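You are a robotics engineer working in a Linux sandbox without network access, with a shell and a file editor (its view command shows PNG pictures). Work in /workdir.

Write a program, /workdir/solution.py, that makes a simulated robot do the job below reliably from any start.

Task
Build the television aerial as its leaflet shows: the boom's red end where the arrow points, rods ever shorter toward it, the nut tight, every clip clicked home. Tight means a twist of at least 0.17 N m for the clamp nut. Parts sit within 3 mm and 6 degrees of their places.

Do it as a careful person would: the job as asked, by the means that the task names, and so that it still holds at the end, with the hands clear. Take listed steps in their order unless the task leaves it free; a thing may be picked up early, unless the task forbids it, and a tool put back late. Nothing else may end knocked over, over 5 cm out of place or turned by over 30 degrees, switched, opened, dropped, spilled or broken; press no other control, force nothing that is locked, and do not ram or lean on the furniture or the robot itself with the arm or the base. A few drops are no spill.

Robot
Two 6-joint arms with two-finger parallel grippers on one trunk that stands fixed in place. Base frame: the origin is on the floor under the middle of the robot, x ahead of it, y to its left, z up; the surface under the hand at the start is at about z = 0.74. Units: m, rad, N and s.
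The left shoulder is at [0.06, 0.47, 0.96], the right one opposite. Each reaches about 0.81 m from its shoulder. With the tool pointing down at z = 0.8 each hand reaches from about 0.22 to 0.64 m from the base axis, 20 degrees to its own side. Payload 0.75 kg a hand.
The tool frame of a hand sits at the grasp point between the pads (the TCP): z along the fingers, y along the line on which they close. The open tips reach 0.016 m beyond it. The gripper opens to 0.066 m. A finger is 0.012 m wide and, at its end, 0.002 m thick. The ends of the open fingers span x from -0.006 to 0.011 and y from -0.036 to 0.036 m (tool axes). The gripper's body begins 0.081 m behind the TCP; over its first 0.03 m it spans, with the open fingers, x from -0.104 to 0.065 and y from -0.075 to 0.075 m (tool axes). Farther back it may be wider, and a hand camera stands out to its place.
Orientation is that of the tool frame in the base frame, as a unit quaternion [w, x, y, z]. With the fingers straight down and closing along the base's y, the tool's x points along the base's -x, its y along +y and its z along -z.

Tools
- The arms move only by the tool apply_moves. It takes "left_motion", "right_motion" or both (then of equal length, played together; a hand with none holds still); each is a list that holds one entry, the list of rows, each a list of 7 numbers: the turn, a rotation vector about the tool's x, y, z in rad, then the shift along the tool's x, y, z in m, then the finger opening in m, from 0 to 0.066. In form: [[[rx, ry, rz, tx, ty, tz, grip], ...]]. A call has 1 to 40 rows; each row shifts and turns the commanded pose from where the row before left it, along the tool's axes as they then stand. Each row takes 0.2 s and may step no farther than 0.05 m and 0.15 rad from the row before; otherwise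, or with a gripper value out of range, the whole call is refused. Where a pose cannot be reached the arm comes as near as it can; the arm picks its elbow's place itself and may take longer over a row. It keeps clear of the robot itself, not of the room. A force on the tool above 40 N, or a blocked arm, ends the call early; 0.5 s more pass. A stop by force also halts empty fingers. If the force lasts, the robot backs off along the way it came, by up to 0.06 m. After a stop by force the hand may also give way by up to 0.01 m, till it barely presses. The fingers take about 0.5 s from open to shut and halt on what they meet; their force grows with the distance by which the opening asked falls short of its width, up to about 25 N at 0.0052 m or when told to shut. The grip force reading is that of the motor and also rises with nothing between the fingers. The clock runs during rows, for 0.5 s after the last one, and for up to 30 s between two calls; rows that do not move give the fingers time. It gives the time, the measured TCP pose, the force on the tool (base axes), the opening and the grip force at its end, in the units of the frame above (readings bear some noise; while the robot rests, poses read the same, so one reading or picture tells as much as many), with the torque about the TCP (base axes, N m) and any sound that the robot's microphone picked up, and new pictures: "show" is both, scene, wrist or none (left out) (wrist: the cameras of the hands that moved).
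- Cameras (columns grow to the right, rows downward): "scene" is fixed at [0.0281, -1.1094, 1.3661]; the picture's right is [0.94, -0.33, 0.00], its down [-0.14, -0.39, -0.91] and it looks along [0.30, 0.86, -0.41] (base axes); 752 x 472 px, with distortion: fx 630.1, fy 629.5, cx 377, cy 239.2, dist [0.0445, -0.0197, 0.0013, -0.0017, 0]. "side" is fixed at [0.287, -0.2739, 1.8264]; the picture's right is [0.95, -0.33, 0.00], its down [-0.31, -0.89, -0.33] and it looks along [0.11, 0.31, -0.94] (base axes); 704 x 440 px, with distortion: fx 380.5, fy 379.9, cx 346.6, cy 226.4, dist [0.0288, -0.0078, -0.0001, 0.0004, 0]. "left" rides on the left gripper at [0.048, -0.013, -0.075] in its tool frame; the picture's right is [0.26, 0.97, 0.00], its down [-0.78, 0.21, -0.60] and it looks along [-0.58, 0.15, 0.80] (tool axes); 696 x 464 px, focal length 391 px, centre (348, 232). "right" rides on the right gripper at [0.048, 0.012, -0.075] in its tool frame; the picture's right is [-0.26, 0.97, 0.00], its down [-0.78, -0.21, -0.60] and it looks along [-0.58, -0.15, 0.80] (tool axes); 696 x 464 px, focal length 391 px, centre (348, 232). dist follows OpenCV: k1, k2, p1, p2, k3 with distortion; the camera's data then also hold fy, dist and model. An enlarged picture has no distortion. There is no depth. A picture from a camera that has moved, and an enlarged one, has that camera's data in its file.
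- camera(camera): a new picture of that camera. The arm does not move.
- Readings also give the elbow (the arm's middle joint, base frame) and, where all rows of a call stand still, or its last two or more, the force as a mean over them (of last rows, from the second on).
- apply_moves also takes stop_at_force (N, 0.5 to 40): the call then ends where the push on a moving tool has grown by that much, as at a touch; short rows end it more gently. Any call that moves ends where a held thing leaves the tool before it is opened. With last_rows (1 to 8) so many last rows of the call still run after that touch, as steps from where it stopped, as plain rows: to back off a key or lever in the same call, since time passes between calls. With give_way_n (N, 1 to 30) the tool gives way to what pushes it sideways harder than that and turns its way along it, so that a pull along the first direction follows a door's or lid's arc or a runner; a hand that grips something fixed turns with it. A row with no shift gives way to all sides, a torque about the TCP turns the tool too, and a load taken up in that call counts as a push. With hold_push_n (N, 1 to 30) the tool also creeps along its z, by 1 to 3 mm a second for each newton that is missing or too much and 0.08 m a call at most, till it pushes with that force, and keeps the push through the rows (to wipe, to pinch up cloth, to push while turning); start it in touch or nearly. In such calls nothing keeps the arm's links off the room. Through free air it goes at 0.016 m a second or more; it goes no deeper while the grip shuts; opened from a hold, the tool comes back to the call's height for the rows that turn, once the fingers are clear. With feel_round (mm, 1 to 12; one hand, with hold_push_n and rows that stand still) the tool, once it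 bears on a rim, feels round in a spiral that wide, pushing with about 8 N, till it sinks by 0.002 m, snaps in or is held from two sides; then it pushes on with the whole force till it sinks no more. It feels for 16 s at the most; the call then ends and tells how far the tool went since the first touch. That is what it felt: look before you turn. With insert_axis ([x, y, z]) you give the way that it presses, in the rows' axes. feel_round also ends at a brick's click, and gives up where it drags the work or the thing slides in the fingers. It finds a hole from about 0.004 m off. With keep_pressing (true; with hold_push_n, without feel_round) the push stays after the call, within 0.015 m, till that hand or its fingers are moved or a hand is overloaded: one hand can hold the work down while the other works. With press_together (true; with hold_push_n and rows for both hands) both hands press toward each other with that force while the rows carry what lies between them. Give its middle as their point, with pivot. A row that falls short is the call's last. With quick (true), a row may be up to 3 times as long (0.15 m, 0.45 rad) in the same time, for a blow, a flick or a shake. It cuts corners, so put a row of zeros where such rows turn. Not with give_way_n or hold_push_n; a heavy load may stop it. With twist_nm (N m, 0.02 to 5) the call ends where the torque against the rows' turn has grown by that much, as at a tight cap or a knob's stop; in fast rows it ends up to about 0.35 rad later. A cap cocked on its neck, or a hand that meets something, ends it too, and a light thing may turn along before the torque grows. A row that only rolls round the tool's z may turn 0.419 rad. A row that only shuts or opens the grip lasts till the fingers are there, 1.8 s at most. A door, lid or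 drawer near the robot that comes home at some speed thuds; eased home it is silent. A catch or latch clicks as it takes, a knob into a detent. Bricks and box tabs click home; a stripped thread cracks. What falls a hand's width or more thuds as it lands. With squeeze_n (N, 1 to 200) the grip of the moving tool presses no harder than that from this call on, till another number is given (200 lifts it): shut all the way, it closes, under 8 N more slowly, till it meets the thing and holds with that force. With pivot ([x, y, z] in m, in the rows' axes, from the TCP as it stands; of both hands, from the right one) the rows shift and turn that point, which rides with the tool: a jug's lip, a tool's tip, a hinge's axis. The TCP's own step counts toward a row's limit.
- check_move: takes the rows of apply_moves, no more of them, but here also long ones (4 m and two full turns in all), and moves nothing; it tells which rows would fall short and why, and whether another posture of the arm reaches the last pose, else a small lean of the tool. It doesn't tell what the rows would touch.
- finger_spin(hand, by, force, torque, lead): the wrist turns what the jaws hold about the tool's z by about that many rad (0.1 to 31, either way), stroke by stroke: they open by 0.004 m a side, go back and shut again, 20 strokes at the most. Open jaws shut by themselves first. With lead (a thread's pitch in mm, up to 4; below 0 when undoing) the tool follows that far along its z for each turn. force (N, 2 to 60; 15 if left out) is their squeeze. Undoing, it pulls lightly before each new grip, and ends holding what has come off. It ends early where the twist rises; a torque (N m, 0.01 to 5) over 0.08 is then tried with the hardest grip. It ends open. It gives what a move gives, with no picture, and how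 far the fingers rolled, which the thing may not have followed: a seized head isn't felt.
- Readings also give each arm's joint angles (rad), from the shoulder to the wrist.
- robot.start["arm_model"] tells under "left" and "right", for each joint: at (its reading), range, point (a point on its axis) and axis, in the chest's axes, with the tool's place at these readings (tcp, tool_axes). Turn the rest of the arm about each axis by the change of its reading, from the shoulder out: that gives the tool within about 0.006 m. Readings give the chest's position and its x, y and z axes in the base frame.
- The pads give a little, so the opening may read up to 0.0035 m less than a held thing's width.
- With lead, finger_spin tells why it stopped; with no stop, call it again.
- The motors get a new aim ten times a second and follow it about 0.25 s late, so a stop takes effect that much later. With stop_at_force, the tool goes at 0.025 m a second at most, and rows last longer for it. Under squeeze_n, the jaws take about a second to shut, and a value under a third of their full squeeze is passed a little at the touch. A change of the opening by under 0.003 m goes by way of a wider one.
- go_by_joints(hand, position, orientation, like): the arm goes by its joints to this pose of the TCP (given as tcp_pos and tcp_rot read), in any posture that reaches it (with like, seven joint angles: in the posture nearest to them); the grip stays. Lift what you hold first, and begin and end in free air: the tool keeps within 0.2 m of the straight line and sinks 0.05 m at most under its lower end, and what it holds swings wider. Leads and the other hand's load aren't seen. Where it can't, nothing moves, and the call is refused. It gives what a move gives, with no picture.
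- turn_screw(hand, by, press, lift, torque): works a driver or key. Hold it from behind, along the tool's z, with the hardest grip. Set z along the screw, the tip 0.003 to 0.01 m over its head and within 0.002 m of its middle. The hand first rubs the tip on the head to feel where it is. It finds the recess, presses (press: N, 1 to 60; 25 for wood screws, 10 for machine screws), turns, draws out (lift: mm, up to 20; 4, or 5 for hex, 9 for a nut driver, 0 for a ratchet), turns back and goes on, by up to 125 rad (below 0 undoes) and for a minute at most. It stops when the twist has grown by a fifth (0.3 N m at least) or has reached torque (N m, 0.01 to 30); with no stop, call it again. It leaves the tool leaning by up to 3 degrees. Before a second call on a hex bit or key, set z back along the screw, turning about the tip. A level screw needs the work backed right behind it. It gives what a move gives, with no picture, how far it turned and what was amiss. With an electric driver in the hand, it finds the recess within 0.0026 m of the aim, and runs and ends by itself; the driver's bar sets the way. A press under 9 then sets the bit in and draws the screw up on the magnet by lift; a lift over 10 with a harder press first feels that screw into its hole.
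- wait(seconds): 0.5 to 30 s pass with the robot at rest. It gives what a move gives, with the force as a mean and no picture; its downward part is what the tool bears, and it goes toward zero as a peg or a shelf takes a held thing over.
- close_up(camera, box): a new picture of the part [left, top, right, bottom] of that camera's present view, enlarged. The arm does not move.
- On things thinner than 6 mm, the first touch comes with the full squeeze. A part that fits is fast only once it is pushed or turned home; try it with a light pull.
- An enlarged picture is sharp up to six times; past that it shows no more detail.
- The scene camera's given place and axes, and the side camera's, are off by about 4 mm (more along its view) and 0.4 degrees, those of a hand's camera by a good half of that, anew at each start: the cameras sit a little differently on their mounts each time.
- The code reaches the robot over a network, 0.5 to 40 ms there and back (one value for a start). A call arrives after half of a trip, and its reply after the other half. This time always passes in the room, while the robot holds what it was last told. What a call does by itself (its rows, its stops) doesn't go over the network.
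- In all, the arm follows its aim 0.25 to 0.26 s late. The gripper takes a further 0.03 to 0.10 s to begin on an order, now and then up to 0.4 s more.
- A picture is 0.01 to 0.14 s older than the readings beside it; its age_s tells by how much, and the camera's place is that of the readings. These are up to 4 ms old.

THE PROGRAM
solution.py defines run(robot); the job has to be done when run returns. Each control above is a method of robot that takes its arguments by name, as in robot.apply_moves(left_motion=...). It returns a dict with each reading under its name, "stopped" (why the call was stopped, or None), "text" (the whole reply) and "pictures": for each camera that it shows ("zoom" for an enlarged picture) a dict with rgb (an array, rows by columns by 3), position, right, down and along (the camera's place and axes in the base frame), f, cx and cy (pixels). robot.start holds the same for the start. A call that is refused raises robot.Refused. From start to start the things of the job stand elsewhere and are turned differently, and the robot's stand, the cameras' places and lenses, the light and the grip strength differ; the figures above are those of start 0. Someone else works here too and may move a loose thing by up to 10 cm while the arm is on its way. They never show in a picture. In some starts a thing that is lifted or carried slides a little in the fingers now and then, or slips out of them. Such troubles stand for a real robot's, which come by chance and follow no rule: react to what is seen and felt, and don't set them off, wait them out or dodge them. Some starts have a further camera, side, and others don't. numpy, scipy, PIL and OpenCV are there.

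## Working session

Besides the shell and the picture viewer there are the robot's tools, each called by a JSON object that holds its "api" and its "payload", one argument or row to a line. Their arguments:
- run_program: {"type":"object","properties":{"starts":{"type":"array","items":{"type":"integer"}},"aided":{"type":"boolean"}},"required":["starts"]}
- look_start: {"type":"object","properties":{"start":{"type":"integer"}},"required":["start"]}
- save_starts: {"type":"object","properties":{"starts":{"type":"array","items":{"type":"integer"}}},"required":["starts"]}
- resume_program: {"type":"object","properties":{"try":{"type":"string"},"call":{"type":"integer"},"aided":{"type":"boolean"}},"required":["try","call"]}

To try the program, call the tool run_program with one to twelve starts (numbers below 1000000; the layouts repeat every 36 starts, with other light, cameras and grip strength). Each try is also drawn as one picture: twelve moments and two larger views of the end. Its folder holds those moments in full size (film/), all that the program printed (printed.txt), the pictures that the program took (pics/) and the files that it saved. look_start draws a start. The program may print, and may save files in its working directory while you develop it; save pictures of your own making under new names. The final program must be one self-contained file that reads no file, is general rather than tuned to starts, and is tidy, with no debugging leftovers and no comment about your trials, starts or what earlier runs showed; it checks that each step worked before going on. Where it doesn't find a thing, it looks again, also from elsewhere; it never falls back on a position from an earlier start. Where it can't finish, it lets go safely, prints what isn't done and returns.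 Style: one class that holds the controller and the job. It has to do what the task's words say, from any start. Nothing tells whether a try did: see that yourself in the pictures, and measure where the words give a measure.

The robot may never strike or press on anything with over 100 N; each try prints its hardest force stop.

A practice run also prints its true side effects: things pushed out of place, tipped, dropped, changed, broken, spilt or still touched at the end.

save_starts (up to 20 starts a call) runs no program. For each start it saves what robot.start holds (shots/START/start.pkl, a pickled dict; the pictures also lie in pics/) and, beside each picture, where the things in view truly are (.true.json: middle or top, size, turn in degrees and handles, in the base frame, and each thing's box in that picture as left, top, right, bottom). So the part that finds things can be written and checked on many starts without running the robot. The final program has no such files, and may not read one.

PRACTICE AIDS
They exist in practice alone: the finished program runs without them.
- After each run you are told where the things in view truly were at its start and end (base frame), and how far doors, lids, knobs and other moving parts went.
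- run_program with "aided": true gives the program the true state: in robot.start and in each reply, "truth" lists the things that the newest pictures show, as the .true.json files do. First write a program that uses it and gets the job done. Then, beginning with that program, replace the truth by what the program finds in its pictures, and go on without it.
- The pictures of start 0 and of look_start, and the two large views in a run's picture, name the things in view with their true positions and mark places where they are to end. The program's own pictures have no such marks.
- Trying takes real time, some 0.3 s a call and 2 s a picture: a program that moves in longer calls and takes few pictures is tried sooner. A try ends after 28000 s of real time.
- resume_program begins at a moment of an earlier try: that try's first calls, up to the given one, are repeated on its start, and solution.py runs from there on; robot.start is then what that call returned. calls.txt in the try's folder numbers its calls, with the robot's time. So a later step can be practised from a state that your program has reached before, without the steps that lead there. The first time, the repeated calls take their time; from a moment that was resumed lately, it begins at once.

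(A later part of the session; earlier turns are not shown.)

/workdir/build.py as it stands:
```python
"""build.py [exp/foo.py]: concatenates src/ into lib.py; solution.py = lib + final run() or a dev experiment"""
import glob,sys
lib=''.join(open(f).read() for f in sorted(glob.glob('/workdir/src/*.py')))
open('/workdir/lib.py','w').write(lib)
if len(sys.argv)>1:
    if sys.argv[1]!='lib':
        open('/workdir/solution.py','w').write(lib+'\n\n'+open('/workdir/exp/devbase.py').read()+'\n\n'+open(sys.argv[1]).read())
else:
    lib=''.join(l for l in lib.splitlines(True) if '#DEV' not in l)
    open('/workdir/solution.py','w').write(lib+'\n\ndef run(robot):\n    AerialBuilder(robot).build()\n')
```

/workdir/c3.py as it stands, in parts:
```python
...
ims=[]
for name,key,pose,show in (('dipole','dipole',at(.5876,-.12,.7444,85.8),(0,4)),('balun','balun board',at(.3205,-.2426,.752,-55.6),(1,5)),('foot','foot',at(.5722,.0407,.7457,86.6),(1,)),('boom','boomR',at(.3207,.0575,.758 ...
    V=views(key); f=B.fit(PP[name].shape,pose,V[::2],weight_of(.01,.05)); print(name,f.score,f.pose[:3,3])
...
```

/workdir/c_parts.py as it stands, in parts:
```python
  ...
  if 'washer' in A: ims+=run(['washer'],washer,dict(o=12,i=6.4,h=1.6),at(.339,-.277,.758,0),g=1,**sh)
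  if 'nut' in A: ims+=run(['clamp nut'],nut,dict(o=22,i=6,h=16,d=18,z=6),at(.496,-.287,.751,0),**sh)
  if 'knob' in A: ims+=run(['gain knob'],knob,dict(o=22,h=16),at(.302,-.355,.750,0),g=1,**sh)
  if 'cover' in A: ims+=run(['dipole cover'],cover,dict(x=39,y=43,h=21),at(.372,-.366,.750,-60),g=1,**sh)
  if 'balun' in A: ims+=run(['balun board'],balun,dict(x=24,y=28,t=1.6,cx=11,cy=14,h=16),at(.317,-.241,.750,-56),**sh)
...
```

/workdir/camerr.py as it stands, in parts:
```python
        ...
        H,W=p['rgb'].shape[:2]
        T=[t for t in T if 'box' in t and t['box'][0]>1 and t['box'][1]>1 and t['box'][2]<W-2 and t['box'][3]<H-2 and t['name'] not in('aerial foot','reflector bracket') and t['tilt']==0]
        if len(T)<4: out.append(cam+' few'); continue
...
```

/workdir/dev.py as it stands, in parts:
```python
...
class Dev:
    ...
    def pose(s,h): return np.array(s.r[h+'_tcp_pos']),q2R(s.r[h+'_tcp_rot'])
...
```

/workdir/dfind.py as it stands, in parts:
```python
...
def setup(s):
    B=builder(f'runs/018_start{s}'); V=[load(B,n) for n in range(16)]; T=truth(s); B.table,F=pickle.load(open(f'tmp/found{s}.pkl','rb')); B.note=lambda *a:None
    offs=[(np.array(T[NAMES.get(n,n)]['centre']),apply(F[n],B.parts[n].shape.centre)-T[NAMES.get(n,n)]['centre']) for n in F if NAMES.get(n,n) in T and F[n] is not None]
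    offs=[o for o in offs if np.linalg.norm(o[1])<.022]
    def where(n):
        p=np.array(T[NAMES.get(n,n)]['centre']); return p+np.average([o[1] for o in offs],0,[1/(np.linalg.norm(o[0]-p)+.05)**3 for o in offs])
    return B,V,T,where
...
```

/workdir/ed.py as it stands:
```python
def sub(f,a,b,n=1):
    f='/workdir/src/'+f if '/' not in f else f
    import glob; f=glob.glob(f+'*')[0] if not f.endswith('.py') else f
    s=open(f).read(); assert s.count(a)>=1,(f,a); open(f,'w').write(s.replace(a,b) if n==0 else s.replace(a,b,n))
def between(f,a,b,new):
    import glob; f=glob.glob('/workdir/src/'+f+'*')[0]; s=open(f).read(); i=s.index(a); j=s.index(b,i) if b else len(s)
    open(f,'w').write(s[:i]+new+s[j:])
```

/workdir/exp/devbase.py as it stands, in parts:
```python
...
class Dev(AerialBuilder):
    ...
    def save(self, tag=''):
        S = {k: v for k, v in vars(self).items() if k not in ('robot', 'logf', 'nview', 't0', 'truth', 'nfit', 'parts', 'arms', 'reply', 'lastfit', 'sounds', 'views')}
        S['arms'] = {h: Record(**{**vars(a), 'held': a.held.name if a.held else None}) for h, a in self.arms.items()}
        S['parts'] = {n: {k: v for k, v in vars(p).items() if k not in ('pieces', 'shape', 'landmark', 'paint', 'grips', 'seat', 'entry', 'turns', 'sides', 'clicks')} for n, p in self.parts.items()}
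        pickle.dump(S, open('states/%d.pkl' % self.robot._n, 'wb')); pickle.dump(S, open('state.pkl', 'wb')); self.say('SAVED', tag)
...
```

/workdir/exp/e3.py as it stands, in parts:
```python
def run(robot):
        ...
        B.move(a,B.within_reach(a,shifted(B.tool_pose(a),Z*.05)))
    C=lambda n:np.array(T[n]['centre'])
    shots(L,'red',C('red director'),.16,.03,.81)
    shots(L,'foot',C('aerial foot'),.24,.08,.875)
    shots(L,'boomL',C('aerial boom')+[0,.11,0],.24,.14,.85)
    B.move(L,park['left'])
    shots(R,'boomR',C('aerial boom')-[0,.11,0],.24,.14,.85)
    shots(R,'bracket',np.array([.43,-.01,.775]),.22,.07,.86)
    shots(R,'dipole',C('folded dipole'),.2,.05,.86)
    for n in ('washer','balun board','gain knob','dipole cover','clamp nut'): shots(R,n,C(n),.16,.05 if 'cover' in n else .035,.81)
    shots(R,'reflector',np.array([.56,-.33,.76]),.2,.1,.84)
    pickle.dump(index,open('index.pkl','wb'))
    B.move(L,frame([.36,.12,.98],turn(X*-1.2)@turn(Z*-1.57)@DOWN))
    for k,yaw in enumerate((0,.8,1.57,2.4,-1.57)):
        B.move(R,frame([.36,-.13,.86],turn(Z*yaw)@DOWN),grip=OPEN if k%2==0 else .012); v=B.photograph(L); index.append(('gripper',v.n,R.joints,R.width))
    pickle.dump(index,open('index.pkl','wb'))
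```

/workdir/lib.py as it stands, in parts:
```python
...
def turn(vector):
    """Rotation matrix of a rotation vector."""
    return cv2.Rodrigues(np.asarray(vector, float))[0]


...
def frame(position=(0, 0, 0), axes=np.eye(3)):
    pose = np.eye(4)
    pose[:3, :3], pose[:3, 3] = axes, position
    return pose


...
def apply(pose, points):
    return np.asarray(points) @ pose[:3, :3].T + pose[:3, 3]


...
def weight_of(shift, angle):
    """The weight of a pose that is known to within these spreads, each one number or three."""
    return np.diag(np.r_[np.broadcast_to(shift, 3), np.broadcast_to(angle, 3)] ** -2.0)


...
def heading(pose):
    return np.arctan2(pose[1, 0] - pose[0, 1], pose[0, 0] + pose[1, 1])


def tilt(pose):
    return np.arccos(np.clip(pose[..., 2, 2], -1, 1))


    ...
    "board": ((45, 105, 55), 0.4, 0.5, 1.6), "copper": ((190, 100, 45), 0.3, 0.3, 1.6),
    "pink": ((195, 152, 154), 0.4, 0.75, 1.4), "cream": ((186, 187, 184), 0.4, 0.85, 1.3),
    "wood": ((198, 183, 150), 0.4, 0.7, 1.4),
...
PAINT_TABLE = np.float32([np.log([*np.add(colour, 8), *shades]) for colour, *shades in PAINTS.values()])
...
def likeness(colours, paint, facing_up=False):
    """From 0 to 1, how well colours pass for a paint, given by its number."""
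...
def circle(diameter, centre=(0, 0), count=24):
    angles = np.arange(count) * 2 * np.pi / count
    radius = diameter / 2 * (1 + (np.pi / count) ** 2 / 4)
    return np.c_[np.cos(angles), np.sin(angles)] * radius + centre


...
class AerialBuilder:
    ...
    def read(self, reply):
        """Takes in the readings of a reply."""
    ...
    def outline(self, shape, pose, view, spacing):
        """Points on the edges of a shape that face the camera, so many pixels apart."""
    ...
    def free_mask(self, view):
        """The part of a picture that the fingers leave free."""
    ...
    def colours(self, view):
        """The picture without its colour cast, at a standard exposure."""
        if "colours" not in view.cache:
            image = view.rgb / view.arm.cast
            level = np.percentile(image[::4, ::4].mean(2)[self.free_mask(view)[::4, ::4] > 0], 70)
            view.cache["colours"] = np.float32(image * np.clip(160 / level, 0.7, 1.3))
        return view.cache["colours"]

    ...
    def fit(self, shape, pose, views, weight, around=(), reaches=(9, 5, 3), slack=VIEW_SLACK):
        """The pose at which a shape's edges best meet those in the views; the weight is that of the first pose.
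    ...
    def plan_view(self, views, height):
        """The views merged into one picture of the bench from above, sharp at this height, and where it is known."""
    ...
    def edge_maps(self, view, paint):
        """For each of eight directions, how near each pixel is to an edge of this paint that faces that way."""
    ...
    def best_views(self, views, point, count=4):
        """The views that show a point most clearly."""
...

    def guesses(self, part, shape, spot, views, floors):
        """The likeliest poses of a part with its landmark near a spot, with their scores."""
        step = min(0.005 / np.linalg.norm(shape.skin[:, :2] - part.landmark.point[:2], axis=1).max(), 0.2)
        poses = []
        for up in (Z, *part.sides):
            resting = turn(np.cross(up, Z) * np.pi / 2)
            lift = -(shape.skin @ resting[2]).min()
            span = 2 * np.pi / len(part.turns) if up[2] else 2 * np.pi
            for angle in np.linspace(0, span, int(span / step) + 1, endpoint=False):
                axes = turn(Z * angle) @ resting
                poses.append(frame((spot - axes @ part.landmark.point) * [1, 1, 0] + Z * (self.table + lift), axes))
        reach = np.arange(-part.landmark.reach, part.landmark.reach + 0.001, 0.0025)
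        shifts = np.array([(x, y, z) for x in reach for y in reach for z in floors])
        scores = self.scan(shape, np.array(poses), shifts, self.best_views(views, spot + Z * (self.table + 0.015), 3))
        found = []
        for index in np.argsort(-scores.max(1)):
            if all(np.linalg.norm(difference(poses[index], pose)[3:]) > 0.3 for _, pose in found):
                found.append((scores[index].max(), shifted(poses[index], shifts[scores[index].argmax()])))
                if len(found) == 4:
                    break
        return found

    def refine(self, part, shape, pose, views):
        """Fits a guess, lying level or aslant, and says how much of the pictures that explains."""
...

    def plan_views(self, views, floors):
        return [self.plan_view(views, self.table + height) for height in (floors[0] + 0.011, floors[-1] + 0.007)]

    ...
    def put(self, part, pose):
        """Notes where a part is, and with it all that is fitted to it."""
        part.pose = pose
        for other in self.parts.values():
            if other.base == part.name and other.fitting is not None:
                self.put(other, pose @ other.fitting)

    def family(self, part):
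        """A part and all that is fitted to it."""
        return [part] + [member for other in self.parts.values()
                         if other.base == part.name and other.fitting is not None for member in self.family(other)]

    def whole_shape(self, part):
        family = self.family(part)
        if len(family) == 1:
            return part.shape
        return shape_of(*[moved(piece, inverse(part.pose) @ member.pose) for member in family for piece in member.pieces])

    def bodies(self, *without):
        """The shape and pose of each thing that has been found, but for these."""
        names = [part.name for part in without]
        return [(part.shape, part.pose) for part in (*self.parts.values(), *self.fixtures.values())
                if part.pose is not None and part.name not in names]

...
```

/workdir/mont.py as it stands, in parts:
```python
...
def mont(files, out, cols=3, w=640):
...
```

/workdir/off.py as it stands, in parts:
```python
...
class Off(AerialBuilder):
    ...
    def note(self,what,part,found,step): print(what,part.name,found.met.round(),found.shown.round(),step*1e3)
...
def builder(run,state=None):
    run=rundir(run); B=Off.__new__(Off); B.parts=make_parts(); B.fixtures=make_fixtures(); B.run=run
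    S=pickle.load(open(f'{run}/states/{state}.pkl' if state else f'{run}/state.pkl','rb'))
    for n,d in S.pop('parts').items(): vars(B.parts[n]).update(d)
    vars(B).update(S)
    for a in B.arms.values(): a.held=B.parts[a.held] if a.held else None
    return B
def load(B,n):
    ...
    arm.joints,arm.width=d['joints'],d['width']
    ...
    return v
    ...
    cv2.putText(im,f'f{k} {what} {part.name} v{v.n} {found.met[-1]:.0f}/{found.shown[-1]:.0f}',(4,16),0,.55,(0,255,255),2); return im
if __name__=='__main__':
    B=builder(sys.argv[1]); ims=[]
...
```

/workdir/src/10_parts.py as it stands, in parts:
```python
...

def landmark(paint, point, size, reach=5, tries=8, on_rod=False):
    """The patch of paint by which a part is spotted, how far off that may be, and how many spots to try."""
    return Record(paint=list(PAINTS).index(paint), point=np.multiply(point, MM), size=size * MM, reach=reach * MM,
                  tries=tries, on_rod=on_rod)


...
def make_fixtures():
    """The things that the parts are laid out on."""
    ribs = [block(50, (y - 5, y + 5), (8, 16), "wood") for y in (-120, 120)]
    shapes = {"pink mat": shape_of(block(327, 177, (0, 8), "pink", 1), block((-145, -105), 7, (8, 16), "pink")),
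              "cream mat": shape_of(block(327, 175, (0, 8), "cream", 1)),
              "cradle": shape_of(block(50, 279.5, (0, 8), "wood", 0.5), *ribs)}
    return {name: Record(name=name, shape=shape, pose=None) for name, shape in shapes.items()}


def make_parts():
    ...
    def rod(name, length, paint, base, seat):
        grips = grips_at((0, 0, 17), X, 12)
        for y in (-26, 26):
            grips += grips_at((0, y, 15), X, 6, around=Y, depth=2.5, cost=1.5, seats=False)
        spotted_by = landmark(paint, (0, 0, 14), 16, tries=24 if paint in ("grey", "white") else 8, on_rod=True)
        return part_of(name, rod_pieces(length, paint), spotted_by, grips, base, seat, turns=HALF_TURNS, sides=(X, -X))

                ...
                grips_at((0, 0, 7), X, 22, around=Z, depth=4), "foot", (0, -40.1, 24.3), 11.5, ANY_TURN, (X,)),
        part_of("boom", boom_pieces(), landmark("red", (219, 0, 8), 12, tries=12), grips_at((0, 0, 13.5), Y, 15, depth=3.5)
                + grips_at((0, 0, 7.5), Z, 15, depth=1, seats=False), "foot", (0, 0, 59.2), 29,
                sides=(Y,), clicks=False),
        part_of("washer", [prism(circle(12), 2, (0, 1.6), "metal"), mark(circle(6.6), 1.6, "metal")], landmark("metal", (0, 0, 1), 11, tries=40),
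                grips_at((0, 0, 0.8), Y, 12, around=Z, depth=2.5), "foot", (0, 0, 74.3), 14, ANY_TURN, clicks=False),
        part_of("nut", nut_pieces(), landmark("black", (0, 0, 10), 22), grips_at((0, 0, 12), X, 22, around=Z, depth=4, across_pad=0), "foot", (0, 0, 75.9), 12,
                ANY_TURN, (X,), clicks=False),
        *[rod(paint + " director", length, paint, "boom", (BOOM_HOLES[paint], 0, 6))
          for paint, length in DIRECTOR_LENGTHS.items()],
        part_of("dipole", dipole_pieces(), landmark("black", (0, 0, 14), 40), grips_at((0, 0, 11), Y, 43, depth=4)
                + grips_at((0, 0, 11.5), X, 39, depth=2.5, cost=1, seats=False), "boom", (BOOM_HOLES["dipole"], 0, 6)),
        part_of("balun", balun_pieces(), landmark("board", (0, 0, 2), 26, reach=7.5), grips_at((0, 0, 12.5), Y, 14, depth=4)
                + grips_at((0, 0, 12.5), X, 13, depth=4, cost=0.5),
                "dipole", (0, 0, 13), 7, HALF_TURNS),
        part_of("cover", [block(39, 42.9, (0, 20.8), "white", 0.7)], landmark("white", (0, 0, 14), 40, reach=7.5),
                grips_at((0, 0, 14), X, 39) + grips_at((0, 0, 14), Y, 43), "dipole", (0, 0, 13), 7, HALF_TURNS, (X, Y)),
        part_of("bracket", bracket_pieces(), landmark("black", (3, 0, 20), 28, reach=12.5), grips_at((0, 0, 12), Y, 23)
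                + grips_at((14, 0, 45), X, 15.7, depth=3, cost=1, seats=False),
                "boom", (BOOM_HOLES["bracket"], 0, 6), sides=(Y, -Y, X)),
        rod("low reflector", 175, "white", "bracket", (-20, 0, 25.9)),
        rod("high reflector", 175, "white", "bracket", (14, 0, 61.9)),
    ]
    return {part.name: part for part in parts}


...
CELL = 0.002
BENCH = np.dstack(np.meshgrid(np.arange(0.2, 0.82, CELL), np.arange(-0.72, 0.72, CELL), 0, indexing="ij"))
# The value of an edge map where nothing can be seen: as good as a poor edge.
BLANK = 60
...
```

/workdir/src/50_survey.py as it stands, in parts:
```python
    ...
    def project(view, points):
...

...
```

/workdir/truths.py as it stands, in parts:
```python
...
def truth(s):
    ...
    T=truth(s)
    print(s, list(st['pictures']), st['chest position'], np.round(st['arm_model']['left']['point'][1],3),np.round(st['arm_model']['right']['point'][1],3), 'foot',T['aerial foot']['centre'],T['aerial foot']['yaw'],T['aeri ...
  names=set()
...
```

```bash
cd /workdir && export OMP_NUM_THREADS=1 && grep -h calibrated runs/033_start*/log.txt | tr '\n' ' ' && python3 - <<'EOF'
from ed import *
between('57','    def plan_views(',None,'''    def scene_of(self, views, floors=FLOORS):
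        """Views, the heights at which things may lie in them, and their plan views at such heights."""
        plans = [self.plan_view(views, self.table + floor + 0.009) for floor in floors[::2]]
        return Record(views=views, floors=floors, plans=plans)

    def has_its_colour(self, part, pose, views):
        """Whether the block of a rod has its own colour, rather than that of another rod."""
        point = apply(pose, part.landmark.point)
        paints = [other.landmark.paint for other in self.parts.values() if other.landmark.on_rod]
        patches = [cv2.getRectSubPix(self.colours(view), (5, 5), self.project(view, point).tolist())
                   for view in self.best_views(views, point)]
        votes = likeness(np.reshape(patches, (-1, 1, 3)), paints).sum(0)
        return paints[votes.argmax()] == part.landmark.paint

    def find(self, part, scene, allowed, seeds=(), effort=1):
        """Looks for a part in the allowed cells and at the seeds, notes its pose and says whether it is there."""
        shape, allowed = self.whole_shape(part), np.uint8(allowed)
        for other in self.parts.values():
            if other.pose is not None and other.name not in [member.name for member in self.family(part)]:
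                allowed[cells_of(apply(other.pose, other.shape.skin))] = 0
        spots = self.spots(part.landmark, scene.plans, cv2.erode(allowed, np.ones((3, 3))))
        guesses = [guess for spot in (*seeds, *spots[:part.landmark.tries * effort])
                   for guess in self.guesses(part, shape, spot * [1, 1, 0], scene)
                   if not part.landmark.on_rod or self.has_its_colour(part, guess[1], scene.views)]
        guesses.sort(key=lambda guess: -guess[0])
        results = [self.refine(part, shape, pose, scene.views) for _, pose in guesses[:4 + 4 * effort]]
        self.found = (spots, guesses, results)  #DEV
        best = max((found for found in results if found.score > part.landmark.score),
                   key=lambda found: found.merit, default=None)
        if best:
            self.note('find', part, best, np.zeros(1))  #DEV
            self.put(part, best.pose)
        return best is not None

    def find_fixture(self, fixture, scene):
        """Finds a board by its paint and its outline."""
        plan, shape, guesses = scene.plans[0], fixture.shape, []
        like = likeness(plan.picture, shape.paint[0], True) * plan.known
        for angle in np.radians(np.arange(-20, 21, 2)):
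            inner, outer = np.zeros((2, 201, 201), np.float32)
            for mask, margin in ((inner, 0), (outer, 0.012)):
                corners = (shape.high + margin) * [(1, 1, 0), (-1, 1, 0), (-1, -1, 0), (1, -1, 0)] @ turn(Z * angle).T
                cv2.fillConvexPoly(mask, np.int32(corners[:, 1::-1] / CELL + 100.5), 1)
            response = cv2.filter2D(like, -1, inner / inner.sum() - (outer - inner) / (outer - inner).sum())
            place = BENCH[np.unravel_index(response.argmax(), response.shape)]
            guesses.append((response.max(), frame(place + Z * self.table, turn(Z * angle))))
        found = self.fit(shape, max(guesses, key=lambda guess: guess[0])[1], scene.views,
                         weight_of([0.006, 0.006, 0.002], [0.004, 0.004, 0.03]), self.bodies(fixture), (12, 8, 5, 3))
        self.note('fixture', fixture, found, np.zeros(1))  #DEV
        self.found = found  #DEV
        if found.score > 0.15:
            fixture.pose = found.pose
''')
sub('57','def guesses(self, part, shape, spot, views, floors):','def guesses(self, part, shape, spot, scene):')
sub('57','for z in floors])','for z in scene.floors])')
sub('57','self.best_views(views, spot + Z * (self.table + 0.015), 3))','self.best_views(scene.views, spot + Z * (self.table + 0.015), 3))')
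sub('10','# The value of an edge map','FLOORS = (0, 0.008, 0.016)\n# The value of an edge map')
sub('10','def landmark(paint, point, size, reach=5, tries=8, on_rod=False):','def landmark(paint, point, size, reach=5, tries=8, on_rod=False, score=0.33):')
sub('10','tries=tries, on_rod=on_rod)','tries=tries, on_rod=on_rod, score=score)')
sub('10','''landmark(paint, (0, 0, 14), 16, tries=24 if paint in ("grey", "white") else 8, on_rod=True)''','''landmark(paint, (0, 0, 14), 16, *((10, 30) if paint in ("grey", "white") else (7.5, 8)), on_rod=True)''')
sub('10','26, reach=7.5)','26, reach=7.5, score=0.2)')
s=open('src/10_parts.py').read()
s+='''

def cells_of(points):
    """The index of the bench's cells that these points lie over."""
    cells = np.round((points[..., :2] - BENCH[0, 0, :2]) / CELL).astype(int)
    return tuple(np.moveaxis(np.clip(cells, 0, np.subtract(BENCH.shape[:2], 1)), -1, 0))
'''
open('src/10_parts.py','w').write(s)
EOF
cat > tfind.py <<'EOF'
from off import *
from truths import truth
NAMES={'foot':'aerial foot','boom':'aerial boom','knob':'gain knob','nut':'clamp nut','dipole':'folded dipole','balun':'balun board','cover':'dipole cover','bracket':'reflector bracket'}
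ORDER=['foot','boom','dipole','bracket','balun','nut','cover','knob','low reflector','high reflector']+[c+' director' for c in 'red orange yellow green blue purple brown grey'.split()]+['washer']
def mid(p): return apply(p.pose,p.shape.centre)
def survey_of(s):
    r=f'runs/033_start{s}'; r=r if os.path.isdir(r) else f'runs/018_start{s}'
    B=builder(r); V=[load(B,n) for n in range(len(glob.glob(r+'/views/*.png')))]; B.note=lambda *a:None; return B,V
def test(s,only=None,verbose=False):
    B,V=survey_of(s); T=truth(s); out=[]; off=np.zeros(3); t0=time.time()
    sc=B.scene_of(V); allowed=np.ones(BENCH.shape[:2],bool)
    for n in ORDER:
        p=B.parts[n]; t=time.time(); seeds=[apply(B.fixtures['pink mat'].pose,[-.125,0,0])] if n=='washer' else []
        B.find(p,sc,allowed*(n!='washer'),seeds) or B.find(p,sc,allowed,seeds,4); sp,gs,rs=B.found; tr=T.get(NAMES.get(n,n))
        rs=sorted(rs,key=lambda f:-f.merit); b=rs[0] if rs else None
        if n=='foot':
            B.table=p.pose[2,3]; off=mid(p)-tr['centre']; L=[]
            for f in B.fixtures.values(): B.find_fixture(f,sc); L.append('%.2f %s %.0f'%(B.found.score,((B.found.pose[:3,3]-[0,0,B.table])*1e3).round(),np.degrees(heading(B.found.pose))))
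            out.append('  '+' | '.join(L)); st=(B.fixtures['pink mat'].pose[1,3]+B.fixtures['cream mat'].pose[1,3])/2; allowed=(abs(BENCH[...,1]-st)<.49)&(BENCH[...,0]<.78)
        err=np.linalg.norm(mid(p)-off-tr['centre'])*1e3 if tr and p.pose is not None else -1
        rank=np.argmin(np.linalg.norm(sp[:,:2]-apply(p.pose,p.landmark.point)[:2],axis=1)) if p.pose is not None and len(sp) else -1
        dt=np.degrees(tilt(p.pose))-tr['tilt'] if tr and p.pose is not None else 0
        other=max([f.merit for f in rs if np.linalg.norm(f.pose[:3,3]-b.pose[:3,3])>.03],default=0)/b.merit if b else 0
        bad=p.pose is None or err>12 or abs(dt)>5 or b.score<p.landmark.score*1.2 or (other>.8 and n!='low reflector') or rank>=p.landmark.tries*.6 or (not tr and tilt(p.pose)>.1)
        if bad or verbose: out.append(f"  {n}: err {err:.1f} tilt {tr['tilt'] if tr else ('?%.0f'%np.degrees(tilt(p.pose)) if p.pose is not None else '')}{dt:+.0f} score {b.score if b else 0:.2f} other {other:.2f} rank {rank} t {time.time()-t:.1f}")
    print(s,'off',off*1e3,'t %.0f'%(time.time()-t0)); print('\n'.join(out),flush=True)
    pic=np.uint8(np.clip(sc.plans[0].picture,0,255))[...,::-1].copy(); pic=cv2.resize(pic,None,fx=2,fy=2)
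    for sh,po in B.bodies():
        for c in (apply(po,sh.skin)[::3,:2]-BENCH[0,0,:2])/CELL*2: cv2.circle(pic,(int(c[1]+1),int(c[0]+1)),0,(255,0,255))
    cv2.imwrite(f'tmp/plan{s}.png',pic[::-1,::-1]); pickle.dump((B.table,{n:p.pose for n,p in {**B.parts,**B.fixtures}.items()}),open(f'tmp/found{s}.pkl','wb'))
    return B,V
if __name__=='__main__':
    for s in sys.argv[1:]:
        if s!='v': test(int(s),verbose='v' in sys.argv)
EOF
cat > tall.sh <<'EOF'
export OMP_NUM_THREADS=1; python3 build.py lib
(python3 tfind.py 1 2 3 4 5 6 7 8 9 10 > tmp/a.txt 2>&1 &  python3 tfind.py 11 12 13 14 15 16 17 18 19 > tmp/b.txt 2>&1; wait); cat tmp/a.txt tmp/b.txt | cut -c1-150
EOF
sh tall.sh
```

```text
[40.0 c15] calibrated 1530 0.271 [40.2 c15] calibrated 1232 0.298 [40.1 c15] calibrated 1309 0.375 [40.8 c15] calibrated 1050 0.348 [40.1 c15] calibrated 1065 0.426 [41.3 c15] calibrated 1345 0.305 [40.9 c15] calibrated 1168 0.401 [40.9 c15] calibrated 963 0.372 [40.1 c15] calibrated 1367 0.282 [41.3 c15] calibrated 1210 0.283 [39.5 c15] calibrated 892 0.589 [41.3 c15] calibrated 1261 0.313 /workdir/tfind.py:23: RuntimeWarning: divide by zero encountered in scalar divide
  other=max([f.merit for f in rs if np.linalg.norm(f.pose[:3,3]-b.pose[:3,3])>.03],default=0)/b.merit if b else 0
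1 off [ 0.33 -0.48 -0.49] t 63
  0.62 [409. 398.   1.] -0 | 0.83 [408. 398.   1.] -0 | 0.26 [253. 150.   3.] -1
  boom: err 413.2 tilt 0+0 score 0.38 other 0.45 rank 3 t 6.7
  dipole: err -1.0 tilt 0+0 score 0.24 other 8.82 rank -1 t 4.3
  balun: err -1.0 tilt 20+0 score 0.00 other -inf rank -1 t 0.7
  nut: err 279.0 tilt 0+80 score 0.38 other 0.90 rank 13 t 1.7
  knob: err 173.6 tilt 28+64 score 0.51 other 0.86 rank 8 t 0.4
  low reflector: err -1.0 tilt +0 score 0.27 other 0.80 rank -1 t 16.5
  high reflector: err -1.0 tilt +0 score 0.27 other 0.80 rank -1 t 16.9
  washer: err 625.8 tilt 0+0 score 0.38 other 0.65 rank 97 t 1.4
2 off [3.29 5.23 0.78] t 43
  0.20 [791. 384.  -4.] 0 | 0.73 [460. 352.  -1.] 1 | 0.18 [825. 698.   2.] 1
  boom: err 610.6 tilt 0+40 score 0.52 other 0.19 rank 6 t 7.7
  dipole: err -1.0 tilt 0+0 score 0.27 other 0.94 rank -1 t 4.7
  bracket: err -1.0 tilt ?90+0 score 0.36 other 0.98 rank 0 t 1.4
  balun: err -1.0 tilt 0+0 score 0.05 other 1.02 rank -1 t 1.0
  nut: err 312.5 tilt 0+11 score 0.49 other 0.69 rank 2 t 0.5
  cover: err 490.6 tilt 0+90 score 0.44 other 0.71 rank 2 t 0.7
  knob: err 957.4 tilt 0+0 score 0.57 other 0.85 rank 10 t 0.6
  low reflector: err -1.0 tilt ?92+0 score 0.36 other 0.83 rank 33 t 3.7
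  high reflector: err -1.0 tilt ?95+0 score 0.36 other 0.87 rank 12 t 3.6
  washer: err 451.6 tilt 0+18 score 0.48 other 0.86 rank 46 t 1.6
3 off [ 7.66 -1.08  2.27] t 31
  0.74 [ 416. -427.    3.] -0 | 0.39 [826. 280.  -4.] 0 | 0.40 [788. 641.   1.] 0
  knob: err 897.2 tilt 0+0 score 0.60 other 0.62 rank 1 t 0.5
  high reflector: err -1.0 tilt ?0+0 score 0.63 other 0.89 rank 3 t 3.6
4 off [-4.02  1.32 -0.5 ] t 44
  0.34 [ 409. -456.   -8.] 1 | 0.79 [451. 250.   2.] 0 | 0.21 [540. 682.   4.] -0
  high reflector: err -1.0 tilt ?121+0 score 0.41 other 0.78 rank 6 t 4.2
  washer: err 3.7 tilt 0+0 score 0.71 other 0.22 rank 94 t 2.0
5 off [-1.39  3.11 -1.37] t 34
  0.54 [ 482. -325.    1.] 0 | 0.22 [828. 383.  -6.] 0 | 0.28 [824. 723.   1.] 1
  boom: err 1.9 tilt 0+7 score 0.89 other 0.30 rank 2 t 6.7
  orange director: err 3.8 tilt 0+0 score 0.54 other 0.00 rank 5 t 1.0
  washer: err 1.7 tilt 0+0 score 0.78 other 0.30 rank 97 t 1.3
Traceback (most recent call last):
  File "/workdir/tfind.py", line 34, in <module>
    if s!='v': test(int(s),verbose='v' in sys.argv)
               ~~~~^^^^^^^^^^^^^^^^^^^^^^^^^^^^^^^^
  File "/workdir/tfind.py", line 19, in test
    out.append('  '+' | '.join(L)); st=(B.fixtures['pink mat'].pose[1,3]+B.fixtures['cream mat'].pose[1,3])/2; allowed=(abs(BENCH[...,1]-st)<.49)&(BEN
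                                        ~~~~~~~~~~~~~~~~~~~~~~~~~~~^^^^^
TypeError: 'NoneType' object is not subscriptable
/workdir/tfind.py:23: RuntimeWarning: divide by zero encountered in scalar divide
  other=max([f.merit for f in rs if np.linalg.norm(f.pose[:3,3]-b.pose[:3,3])>.03],default=0)/b.merit if b else 0
11 off [ 1.66 -3.77 -0.38] t 38
  0.28 [798. 373.  -7.] -0 | 0.80 [462. 344.   3.] -0 | 0.24 [828. 714.   2.] -2
  dipole: err -1.0 tilt 0+0 score 0.28 other 0.45 rank -1 t 4.1
  bracket: err -1.0 tilt +0 score 0.32 other 0.10 rank -1 t 4.6
  balun: err -1.0 tilt 0+0 score 0.00 other -inf rank -1 t 0.8
  nut: err 385.1 tilt 0+90 score 0.39 other 0.34 rank 1 t 0.5
  cover: err 422.6 tilt 0+89 score 0.41 other 0.78 rank 3 t 0.7
  knob: err 431.0 tilt 0+90 score 0.76 other 0.75 rank 13 t 0.4
  low reflector: err -1.0 tilt ?71+0 score 0.45 other 0.87 rank 1 t 3.5
  high reflector: err -1.0 tilt ?90+0 score 0.50 other 0.65 rank 17 t 3.6
  washer: err 618.3 tilt 0+0 score 0.47 other 0.72 rank 104 t 1.5
Traceback (most recent call last):
  File "/workdir/tfind.py", line 34, in <module>
    if s!='v': test(int(s),verbose='v' in sys.argv)
               ~~~~^^^^^^^^^^^^^^^^^^^^^^^^^^^^^^^^
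  File "/workdir/tfind.py", line 19, in test
    out.append('  '+' | '.join(L)); st=(B.fixtures['pink mat'].pose[1,3]+B.fixtures['cream mat'].pose[1,3])/2; allowed=(abs(BENCH[...,1]-st)<.49)&(BEN
                                        ~~~~~~~~~~~~~~~~~~~~~~~~~~~^^^^^
TypeError: 'NoneType' object is not subscriptable
```

```bash
cd /workdir && export OMP_NUM_THREADS=1 && python3 - <<'EOF'
from ed import *
between('57','        plan, shape, guesses =','        found = self.fit(shape, max','''        plan, shape, guesses = scene.plans[0], fixture.shape, []
        logs = np.log(plan.picture + 8) - PAINT_TABLE[shape.paint[0], :3]
        like = np.exp(-(logs.std(2) / 0.05) ** 2 - (logs.mean(2) / 0.35) ** 2) * plan.known
        edges = cv2.morphologyEx(logs, cv2.MORPH_GRADIENT, np.ones((3, 3))).max(2).clip(0, 0.15)
        for angle in np.radians(np.arange(-20, 21, 2)):
            core, inner, outer, around = masks = np.zeros((4, 201, 201), np.float32)
            for mask, margin in zip(masks, (-0.009, -0.003, 0.003, 0.009)):
                corners = (shape.high + margin) * [(1, 1, 0), (-1, 1, 0), (-1, -1, 0), (1, -1, 0)] @ turn(Z * angle).T
                cv2.fillConvexPoly(mask, np.int32(corners[:, 1::-1] / CELL + 100.5), 1)
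            outline = cv2.filter2D(edges, -1, outer - inner - (around - outer + inner - core) / 2)
            response = outline * cv2.filter2D(like, -1, inner)
            place = BENCH[np.unravel_index(response.argmax(), response.shape)]
            guesses.append((response.max(), frame(place + Z * self.table, turn(Z * angle))))
''')
EOF
python3 build.py lib; cat > tfix.py <<'EOF'
from tfind import *
for s in sys.argv[1:]:
    B,V=survey_of(int(s)); sc=B.scene_of(V); L=[]; t=time.time()
    for f in B.fixtures.values(): B.find_fixture(f,sc); L.append('%.2f %s %.0f'%(B.found.score,((B.found.pose[:3,3]-[0,0,B.table])*1e3).round(),np.degrees(heading(B.found.pose))))
    print(s,' | '.join(L),'%.1f'%(time.time()-t),flush=True)
EOF
(python3 tfix.py 1 2 3 4 5 6 7 8 9 10 > tmp/a.txt 2>&1 &  python3 tfix.py 11 12 13 14 15 16 17 18 19 > tmp/b.txt 2>&1; wait); cat tmp/a.txt tmp/b.txt
```

```text
1 0.66 [ 411. -278.   -1.] -0 | 0.83 [409. 398.  -1.] -0 | 0.08 [ 651. -690.    0.] 8 1.3
2 0.65 [ 465. -323.    2.] 0 | 0.73 [460. 352.  -1.] 1 | 0.61 [333.  14.  -1.] 0 1.6
3 0.74 [ 416. -427.    4.] -0 | 0.39 [826. 280.  -3.] 0 | 0.86 [299. -94.   1.] -2 1.5
4 0.73 [ 458. -426.   -2.] 0 | 0.79 [451. 250.  -0.] 0 | 0.56 [341. -95.  -1.] -9 1.7
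5 0.71 [ 459. -325.   -2.] 0 | 0.78 [455. 350.   0.] 0 | 0.69 [314.   4.  -1.] 5 1.4
6 0.71 [ 465. -423.    4.] 0 | 0.74 [462. 254.   2.] 1 | 0.58 [ 322. -105.    1.] -2 1.7
7 0.65 [ 454. -229.    0.] -0 | 0.72 [456. 446.   1.] -0 | 0.20 [ 690. -701.    3.] -11 1.5
8 0.62 [ 452. -487.    0.] -1 | 0.74 [462. 189.   2.] -1 | 0.72 [ 310. -153.    1.] 0 1.6
9 0.61 [ 461. -333.   -0.] -1 | 0.81 [469. 344.   2.] -1 | 0.57 [321.  14.   0.] -4 1.6
10 0.67 [ 472. -425.    5.] 1 | 0.73 [463. 252.   3.] -0 | 0.68 [332. -61.   2.] -1 1.3
11 0.75 [ 460. -330.   -0.] -0 | 0.80 [462. 344.   2.] -0 | 0.81 [322.   9.   0.] 3 1.4
12 0.63 [ 469. -313.    3.] 1 | 0.70 [458. 355.   2.] 1 | 0.79 [324.  25.   1.] -2 1.6
13 0.71 [ 465. -377.   -1.] 0 | 0.74 [462. 300.  -0.] 0 | 0.21 [324. -39.   0.] -4 1.6
14 0.70 [ 458. -228.    1.] 0 | 0.83 [456. 447.   1.] 0 | 0.88 [328. 109.  -1.] 0 1.4
15 0.65 [ 469. -334.    3.] 1 | 0.81 [468. 344.   1.] -0 | 0.82 [334.   0.  -0.] 1 1.5
16 0.70 [ 457. -380.    0.] -0 | 0.72 [464. 295.  -0.] -0 | 0.39 [329. -44.  -1.] -3 1.8
17 0.66 [ 457. -346.   -1.] -4 | 0.74 [479. 354.  -0.] 1 | 0.52 [333.  18.  -1.] -4 1.7
18 0.14 [ 451. -411.    2.] 10 | 0.71 [456. 248.   2.] -2 | 0.58 [ 312. -101.    1.] -5 1.6
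19 0.64 [ 466. -338.   -1.] -1 | 0.73 [461. 346.  -2.] -0 | 0.58 [315.  -1.  -2.] 4 1.5
```

```bash
cd /workdir && export OMP_NUM_THREADS=1 && python3 - <<'EOF'
from tfind import *
ims=[]
for s in (18,1,7,13):
    B,V=survey_of(s); sc=B.scene_of(V); ims.append(np.uint8(sc.plans[0].picture.clip(0,255))[::-1,::-1,::-1].copy())
    if s in (1,7,13): p=sc.plans[0].picture; print(s,[p[cells_of(np.array(q))] for q in {1:[(.255,.05),(.29,.05)],7:[(.30,.1),(.34,.1)],13:[(.31,-.04),(.35,-.04)]}[s]])
mont(ims,'tmp/m.png',2,800)
EOF
```

```text
1 [array([164.5 , 150.74, 125.19], dtype=float32), array([155.68, 141.33, 112.96], dtype=float32)]
7 [array([168.63, 153.7 , 126.24], dtype=float32), array([112.17, 113.14, 113.59], dtype=float32)]
13 [array([146.91, 132.22, 104.55], dtype=float32), array([103.3 ,  90.69,  70.6 ], dtype=float32)]
```

View /workdir/tmp/m.png

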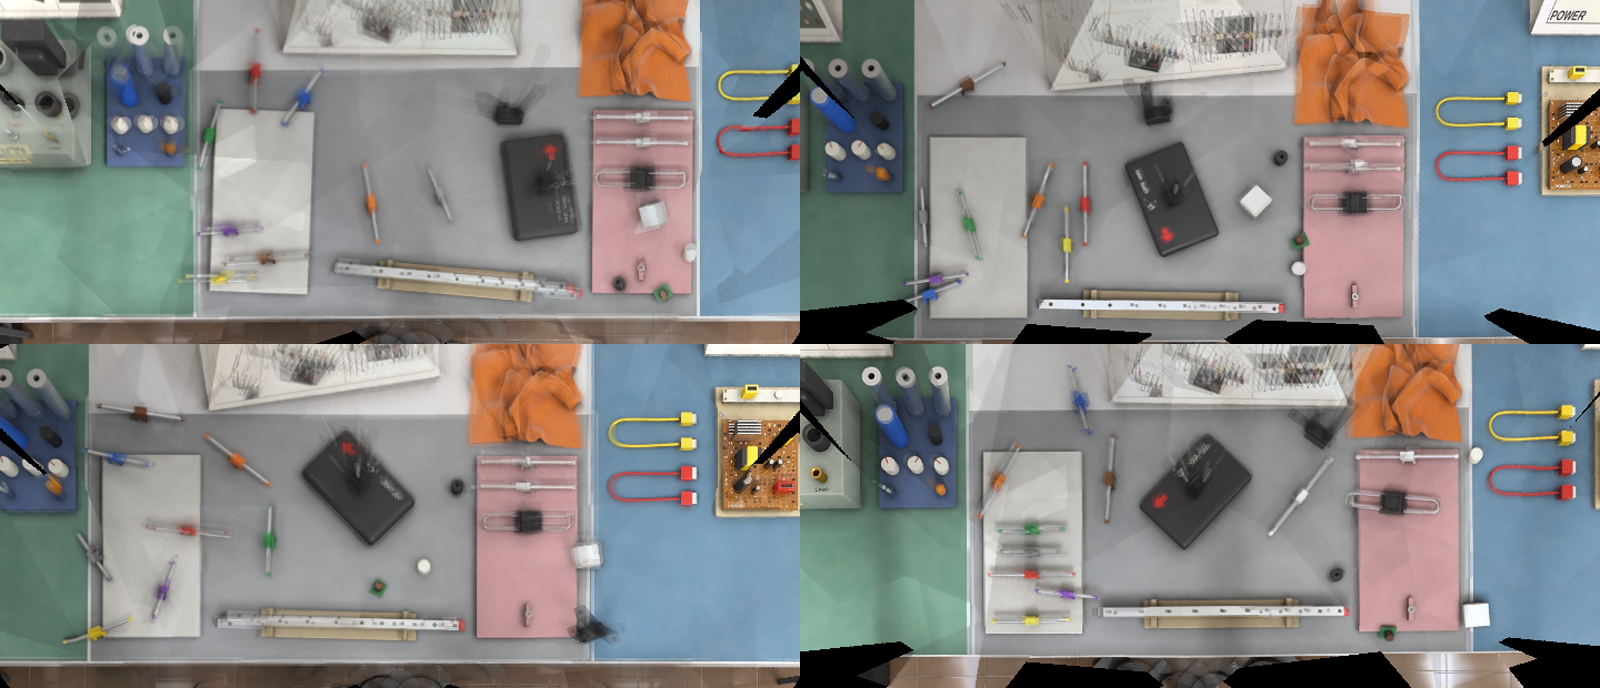

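```bash
cd /workdir && export OMP_NUM_THREADS=1 && python3 - <<'EOF'
from ed import *
between('57','        edges = cv2.morphologyEx(logs','            place = BENCH[np.unravel','''        for angle in np.radians(np.arange(-20, 21, 1.5)):
            inner, outer = masks = np.zeros((2, 201, 201), np.float32)
            for mask, margin in zip(masks, (0, 0.012)):
                corners = (shape.high + margin) * [(1, 1, 0), (-1, 1, 0), (-1, -1, 0), (1, -1, 0)] @ turn(Z * angle).T
                cv2.fillConvexPoly(mask, np.int32(corners[:, 1::-1] / CELL + 100.5), 1)
            kernel = inner / inner.sum() - (outer - inner) / (outer - inner).sum()
            response = cv2.filter2D(like, -1, kernel, borderType=cv2.BORDER_CONSTANT) * (BENCH[..., 0] < 0.6)
''')
EOF
python3 build.py lib; (python3 tfix.py 1 2 3 4 5 6 7 8 9 10 > tmp/a.txt 2>&1 &  python3 tfix.py 11 12 13 14 15 16 17 18 19 > tmp/b.txt 2>&1; wait); cat tmp/a.txt tmp/b.txt
```

```text
1 0.66 [ 411. -278.   -0.] -0 | 0.83 [409. 398.  -1.] -0 | 0.71 [269.  70.  -2.] -1 1.0
2 0.65 [ 465. -323.    2.] 0 | 0.73 [460. 352.  -1.] 1 | 0.61 [333.  14.  -1.] 0 1.3
3 0.74 [ 416. -427.    4.] -0 | 0.71 [415. 261.   2.] -2 | 0.86 [299. -94.   1.] -2 1.0
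4 0.73 [ 458. -426.   -2.] 0 | 0.79 [451. 250.  -0.] 0 | 0.56 [341. -95.  -1.] -9 1.2
5 0.71 [ 459. -325.   -2.] 0 | 0.78 [455. 350.   0.] 0 | 0.69 [314.   4.  -1.] 5 1.1
6 0.71 [ 465. -423.    4.] 0 | 0.74 [462. 254.   2.] 1 | 0.58 [ 322. -105.    1.] -2 1.2
7 0.66 [ 454. -229.    0.] -0 | 0.72 [456. 446.   1.] -0 | 0.57 [313. 110.  -0.] -2 1.2
8 0.62 [ 452. -487.    0.] -1 | 0.74 [462. 189.   2.] -1 | 0.71 [ 310. -153.    1.] 0 1.3
9 0.62 [ 461. -333.   -0.] -1 | 0.81 [469. 344.   2.] -1 | 0.58 [321.  14.   0.] -4 1.2
10 0.67 [ 472. -425.    5.] 1 | 0.74 [463. 252.   3.] -1 | 0.69 [332. -61.   2.] -1 1.2
11 0.75 [ 460. -330.   -0.] -0 | 0.80 [462. 344.   2.] -0 | 0.82 [322.   9.   0.] 3 1.1
12 0.62 [ 469. -313.    3.] 1 | 0.71 [458. 355.   2.] 1 | 0.79 [324.  25.   1.] -2 1.4
13 0.71 [ 465. -377.   -1.] 0 | 0.74 [462. 300.  -0.] 0 | 0.64 [333. -39.  -1.] 0 1.0
14 0.70 [ 458. -228.    1.] 0 | 0.83 [456. 447.   1.] 0 | 0.88 [328. 109.  -1.] 0 1.1
15 0.65 [ 469. -334.    3.] 1 | 0.81 [468. 344.   1.] -0 | 0.82 [334.   0.  -0.] 1 1.1
16 0.71 [ 457. -380.    0.] -0 | 0.72 [464. 295.  -0.] -0 | 0.56 [330. -44.  -1.] -2 1.2
17 0.67 [ 457. -346.   -1.] -4 | 0.54 [421. 354.  -1.] 1 | 0.52 [334.  18.  -1.] -4 1.2
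18 0.68 [ 455. -436.    4.] -0 | 0.71 [456. 248.   2.] -2 | 0.58 [ 312. -101.    1.] -5 1.3
19 0.64 [ 466. -338.   -1.] -1 | 0.73 [461. 346.  -2.] -0 | 0.58 [315.  -1.  -2.] 4 1.2
```

```bash
cd /workdir && export OMP_NUM_THREADS=1 && python3 - <<'EOF'
from tfind import *
B,V=survey_of(17); sc=B.scene_of(V); p=sc.plans[0].picture
for x in np.arange(.24,.72,.03): print(round(x,2),p[cells_of(np.array([x,.30]))].round(),p[cells_of(np.array([x,.22]))].round())
cv2.imwrite('tmp/m.png',np.uint8(p.clip(0,255))[::-1,::-1,::-1])
EOF
```

```text
0.24 [88. 74. 65.] [74. 61. 48.]
0.27 [154. 156. 158.] [153. 154. 158.]
0.3 [153. 155. 158.] [161. 161. 163.]
0.33 [157. 157. 158.] [177. 112. 109.]
0.36 [194. 191. 185.] [147. 148. 150.]
0.39 [205. 202. 195.] [153. 154. 157.]
0.42 [172. 166. 161.] [122. 123. 124.]
0.45 [206. 203. 197.] [146. 148. 150.]
0.48 [200. 197. 192.] [147. 149. 150.]
0.51 [195. 192. 186.] [145. 146. 147.]
0.54 [196. 193. 187.] [154. 156. 157.]
0.57 [181. 178. 173.] [134. 134. 136.]
0.6 [182. 180. 175.] [125. 126. 127.]
0.63 [178. 176. 170.] [123. 124. 125.]
0.66 [126. 128. 129.] [118. 119. 120.]
0.69 [127. 128. 129.] [128. 128. 129.]
```

View /workdir/tmp/m.png

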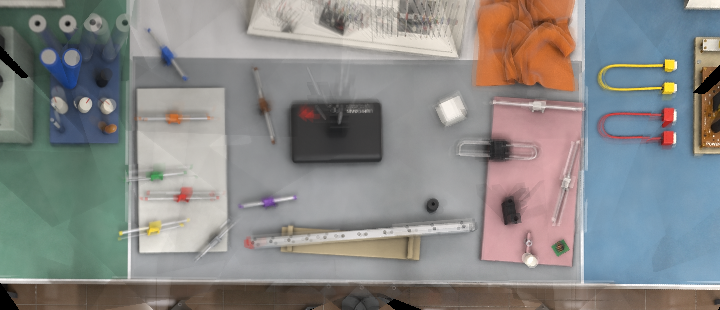

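```bash
cd /workdir && export OMP_NUM_THREADS=1 && python3 - <<'EOF'
from ed import *
sub('57','like = np.exp(-(logs.std(2) / 0.05) ** 2 - (logs.mean(2) / 0.35) ** 2) * plan.known','like = np.exp(2 * np.minimum(logs.mean(2), 0.15) - (logs.std(2) / 0.05) ** 2) * plan.known')
sub('05','"cream": ((186, 187, 184)','"cream": ((190, 187, 181)')
sub('57','if found.score > 0.15:','if found.score > 0.35:')
EOF
sh tall.sh | grep -v ' | '; grep -h ' | ' tmp/a.txt tmp/b.txt | grep '0\.[0-4]'
```

```text
1 off [ 0.33 -0.48 -0.49] t 32
  bracket: err -1.0 tilt ?0+0 score 0.64 other 0.16 rank 5 t 1.3
2 off [3.29 5.23 0.78] t 37
  high reflector: err -1.0 tilt ?0+0 score 0.68 other 0.87 rank 203 t 3.5
3 off [ 7.66 -1.08  2.27] t 28
  knob: err 897.2 tilt 0+0 score 0.60 other 0.63 rank 12 t 0.4
  high reflector: err -1.0 tilt ?0+0 score 0.63 other 0.89 rank 3 t 3.1
4 off [-4.02  1.32 -0.5 ] t 32
  high reflector: err -1.0 tilt ?121+0 score 0.41 other 0.78 rank 6 t 3.1
5 off [-1.39  3.11 -1.37] t 24
  boom: err 1.9 tilt 0+7 score 0.89 other 0.30 rank 2 t 4.7
6 off [2.49 4.22 3.84] t 37
  grey director: err -1.0 tilt 0+0 score 0.30 other 0.87 rank -1 t 9.0
7 off [-4.99 -2.01  1.05] t 37
  high reflector: err -1.0 tilt ?0+0 score 0.62 other 0.84 rank 176 t 3.2
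  grey director: err 3.9 tilt 115-3 score 0.51 other 0.18 rank 44 t 9.0
8 off [ -1.57 -10.94   0.93] t 35
  knob: err 6.3 tilt 33+57 score 0.58 other 0.81 rank 1 t 0.5
  high reflector: err -1.0 tilt ?0+0 score 0.70 other 0.94 rank 71 t 3.6
9 off [ 6.44 -5.25  2.35] t 37
  high reflector: err -1.0 tilt ?0+0 score 0.59 other 0.96 rank 0 t 2.9
  grey director: err -1.0 tilt 0+0 score 0.30 other 0.61 rank -1 t 8.9
10 off [9.22 3.73 5.29] t 31
  grey director: err 5.5 tilt 0+0 score 0.52 other 0.10 rank 27 t 2.0
11 off [ 1.66 -3.77 -0.38] t 32
12 off [6.22 8.67 2.77] t 46
  high reflector: err -1.0 tilt ?0+0 score 0.55 other 0.94 rank 0 t 3.5
  grey director: err 4.8 tilt 0+0 score 0.53 other 0.14 rank 51 t 10.6
13 off [3.47 1.42 1.51] t 28
  low reflector: err -1.0 tilt ?0+0 score 0.71 other 0.53 rank 28 t 3.0
14 off [-1.54 -0.16  0.65] t 30
  boom: err 3.5 tilt 90+8 score 0.78 other 0.25 rank 2 t 5.2
  bracket: err -1.0 tilt ?94+0 score 0.58 other 0.28 rank 3 t 0.7
  high reflector: err -1.0 tilt ?0+0 score 0.60 other 0.93 rank 0 t 3.1
  grey director: err 6.3 tilt 0+90 score 0.42 other 0.51 rank 0 t 6.9
15 off [ 7.19 -3.47  2.53] t 31
  grey director: err 1.7 tilt 0+0 score 0.55 other 0.16 rank 43 t 7.6
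16 off [ 2.57 -3.73  0.18] t 30
17 off [ 4.9  -5.45  0.46] t 39
  high reflector: err -1.0 tilt ?0+0 score 0.69 other 0.75 rank 180 t 3.2
  grey director: err -1.0 tilt 0+0 score 0.33 other 0.80 rank -1 t 9.2
18 off [-2.99  0.72  4.05] t 33
  knob: err 2.4 tilt 0+0 score 0.64 other 0.89 rank 1 t 0.5
Traceback (most recent call last):
  File "/workdir/tfind.py", line 34, in <module>
    if s!='v': test(int(s),verbose='v' in sys.argv)
               ~~~~^^^^^^^^^^^^^^^^^^^^^^^^^^^^^^^^
  File "/workdir/tfind.py", line 19, in test
TypeError: 'NoneType' object is not subscriptable
```

```bash
cd /workdir && export OMP_NUM_THREADS=1 && python3 tfix.py 19 && python3 - <<'EOF'
from tfind import *
def edge_plan(B,views,height):
    total,count=np.zeros((2,*BENCH.shape[:2]),np.float32)
    for view in views:
        pixels=np.float32(B.project(view,BENCH+Z*height)); inside=cv2.erode(B.free_mask(view),np.ones((7,7)),borderValue=0)
        weight=cv2.remap(cv2.blur(inside,(15,15))*(inside>0),pixels,None,1)/255
        weight=np.float32(weight/((BENCH+Z*height-view.camera[:3,3])**2).sum(2)**2)
        B.edge_maps(view,0); e=cv2.blur(np.max(view.cache['edges'],0).astype(np.float32),(3,3))
        total+=weight*cv2.remap(e,pixels,None,1); count+=weight
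    return total/np.maximum(count,1e-3)
ims=[]
for s in (6,9,17,12):
    B,V=survey_of(s); e=edge_plan(B,V,B.table+.022); ims.append(cv2.cvtColor(np.uint8((e*1.5).clip(0,255))[::-1,::-1].copy(),cv2.COLOR_GRAY2BGR)); np.save(f'tmp/e{s}.npy',e)
mont(ims,'tmp/m.png',2,900)
EOF
```

```text
19 0.64 [ 466. -338.   -1.] -1 | 0.27 [401. 375.  -6.] -0 | 0.58 [315.  -1.  -2.] 4 0.9
```

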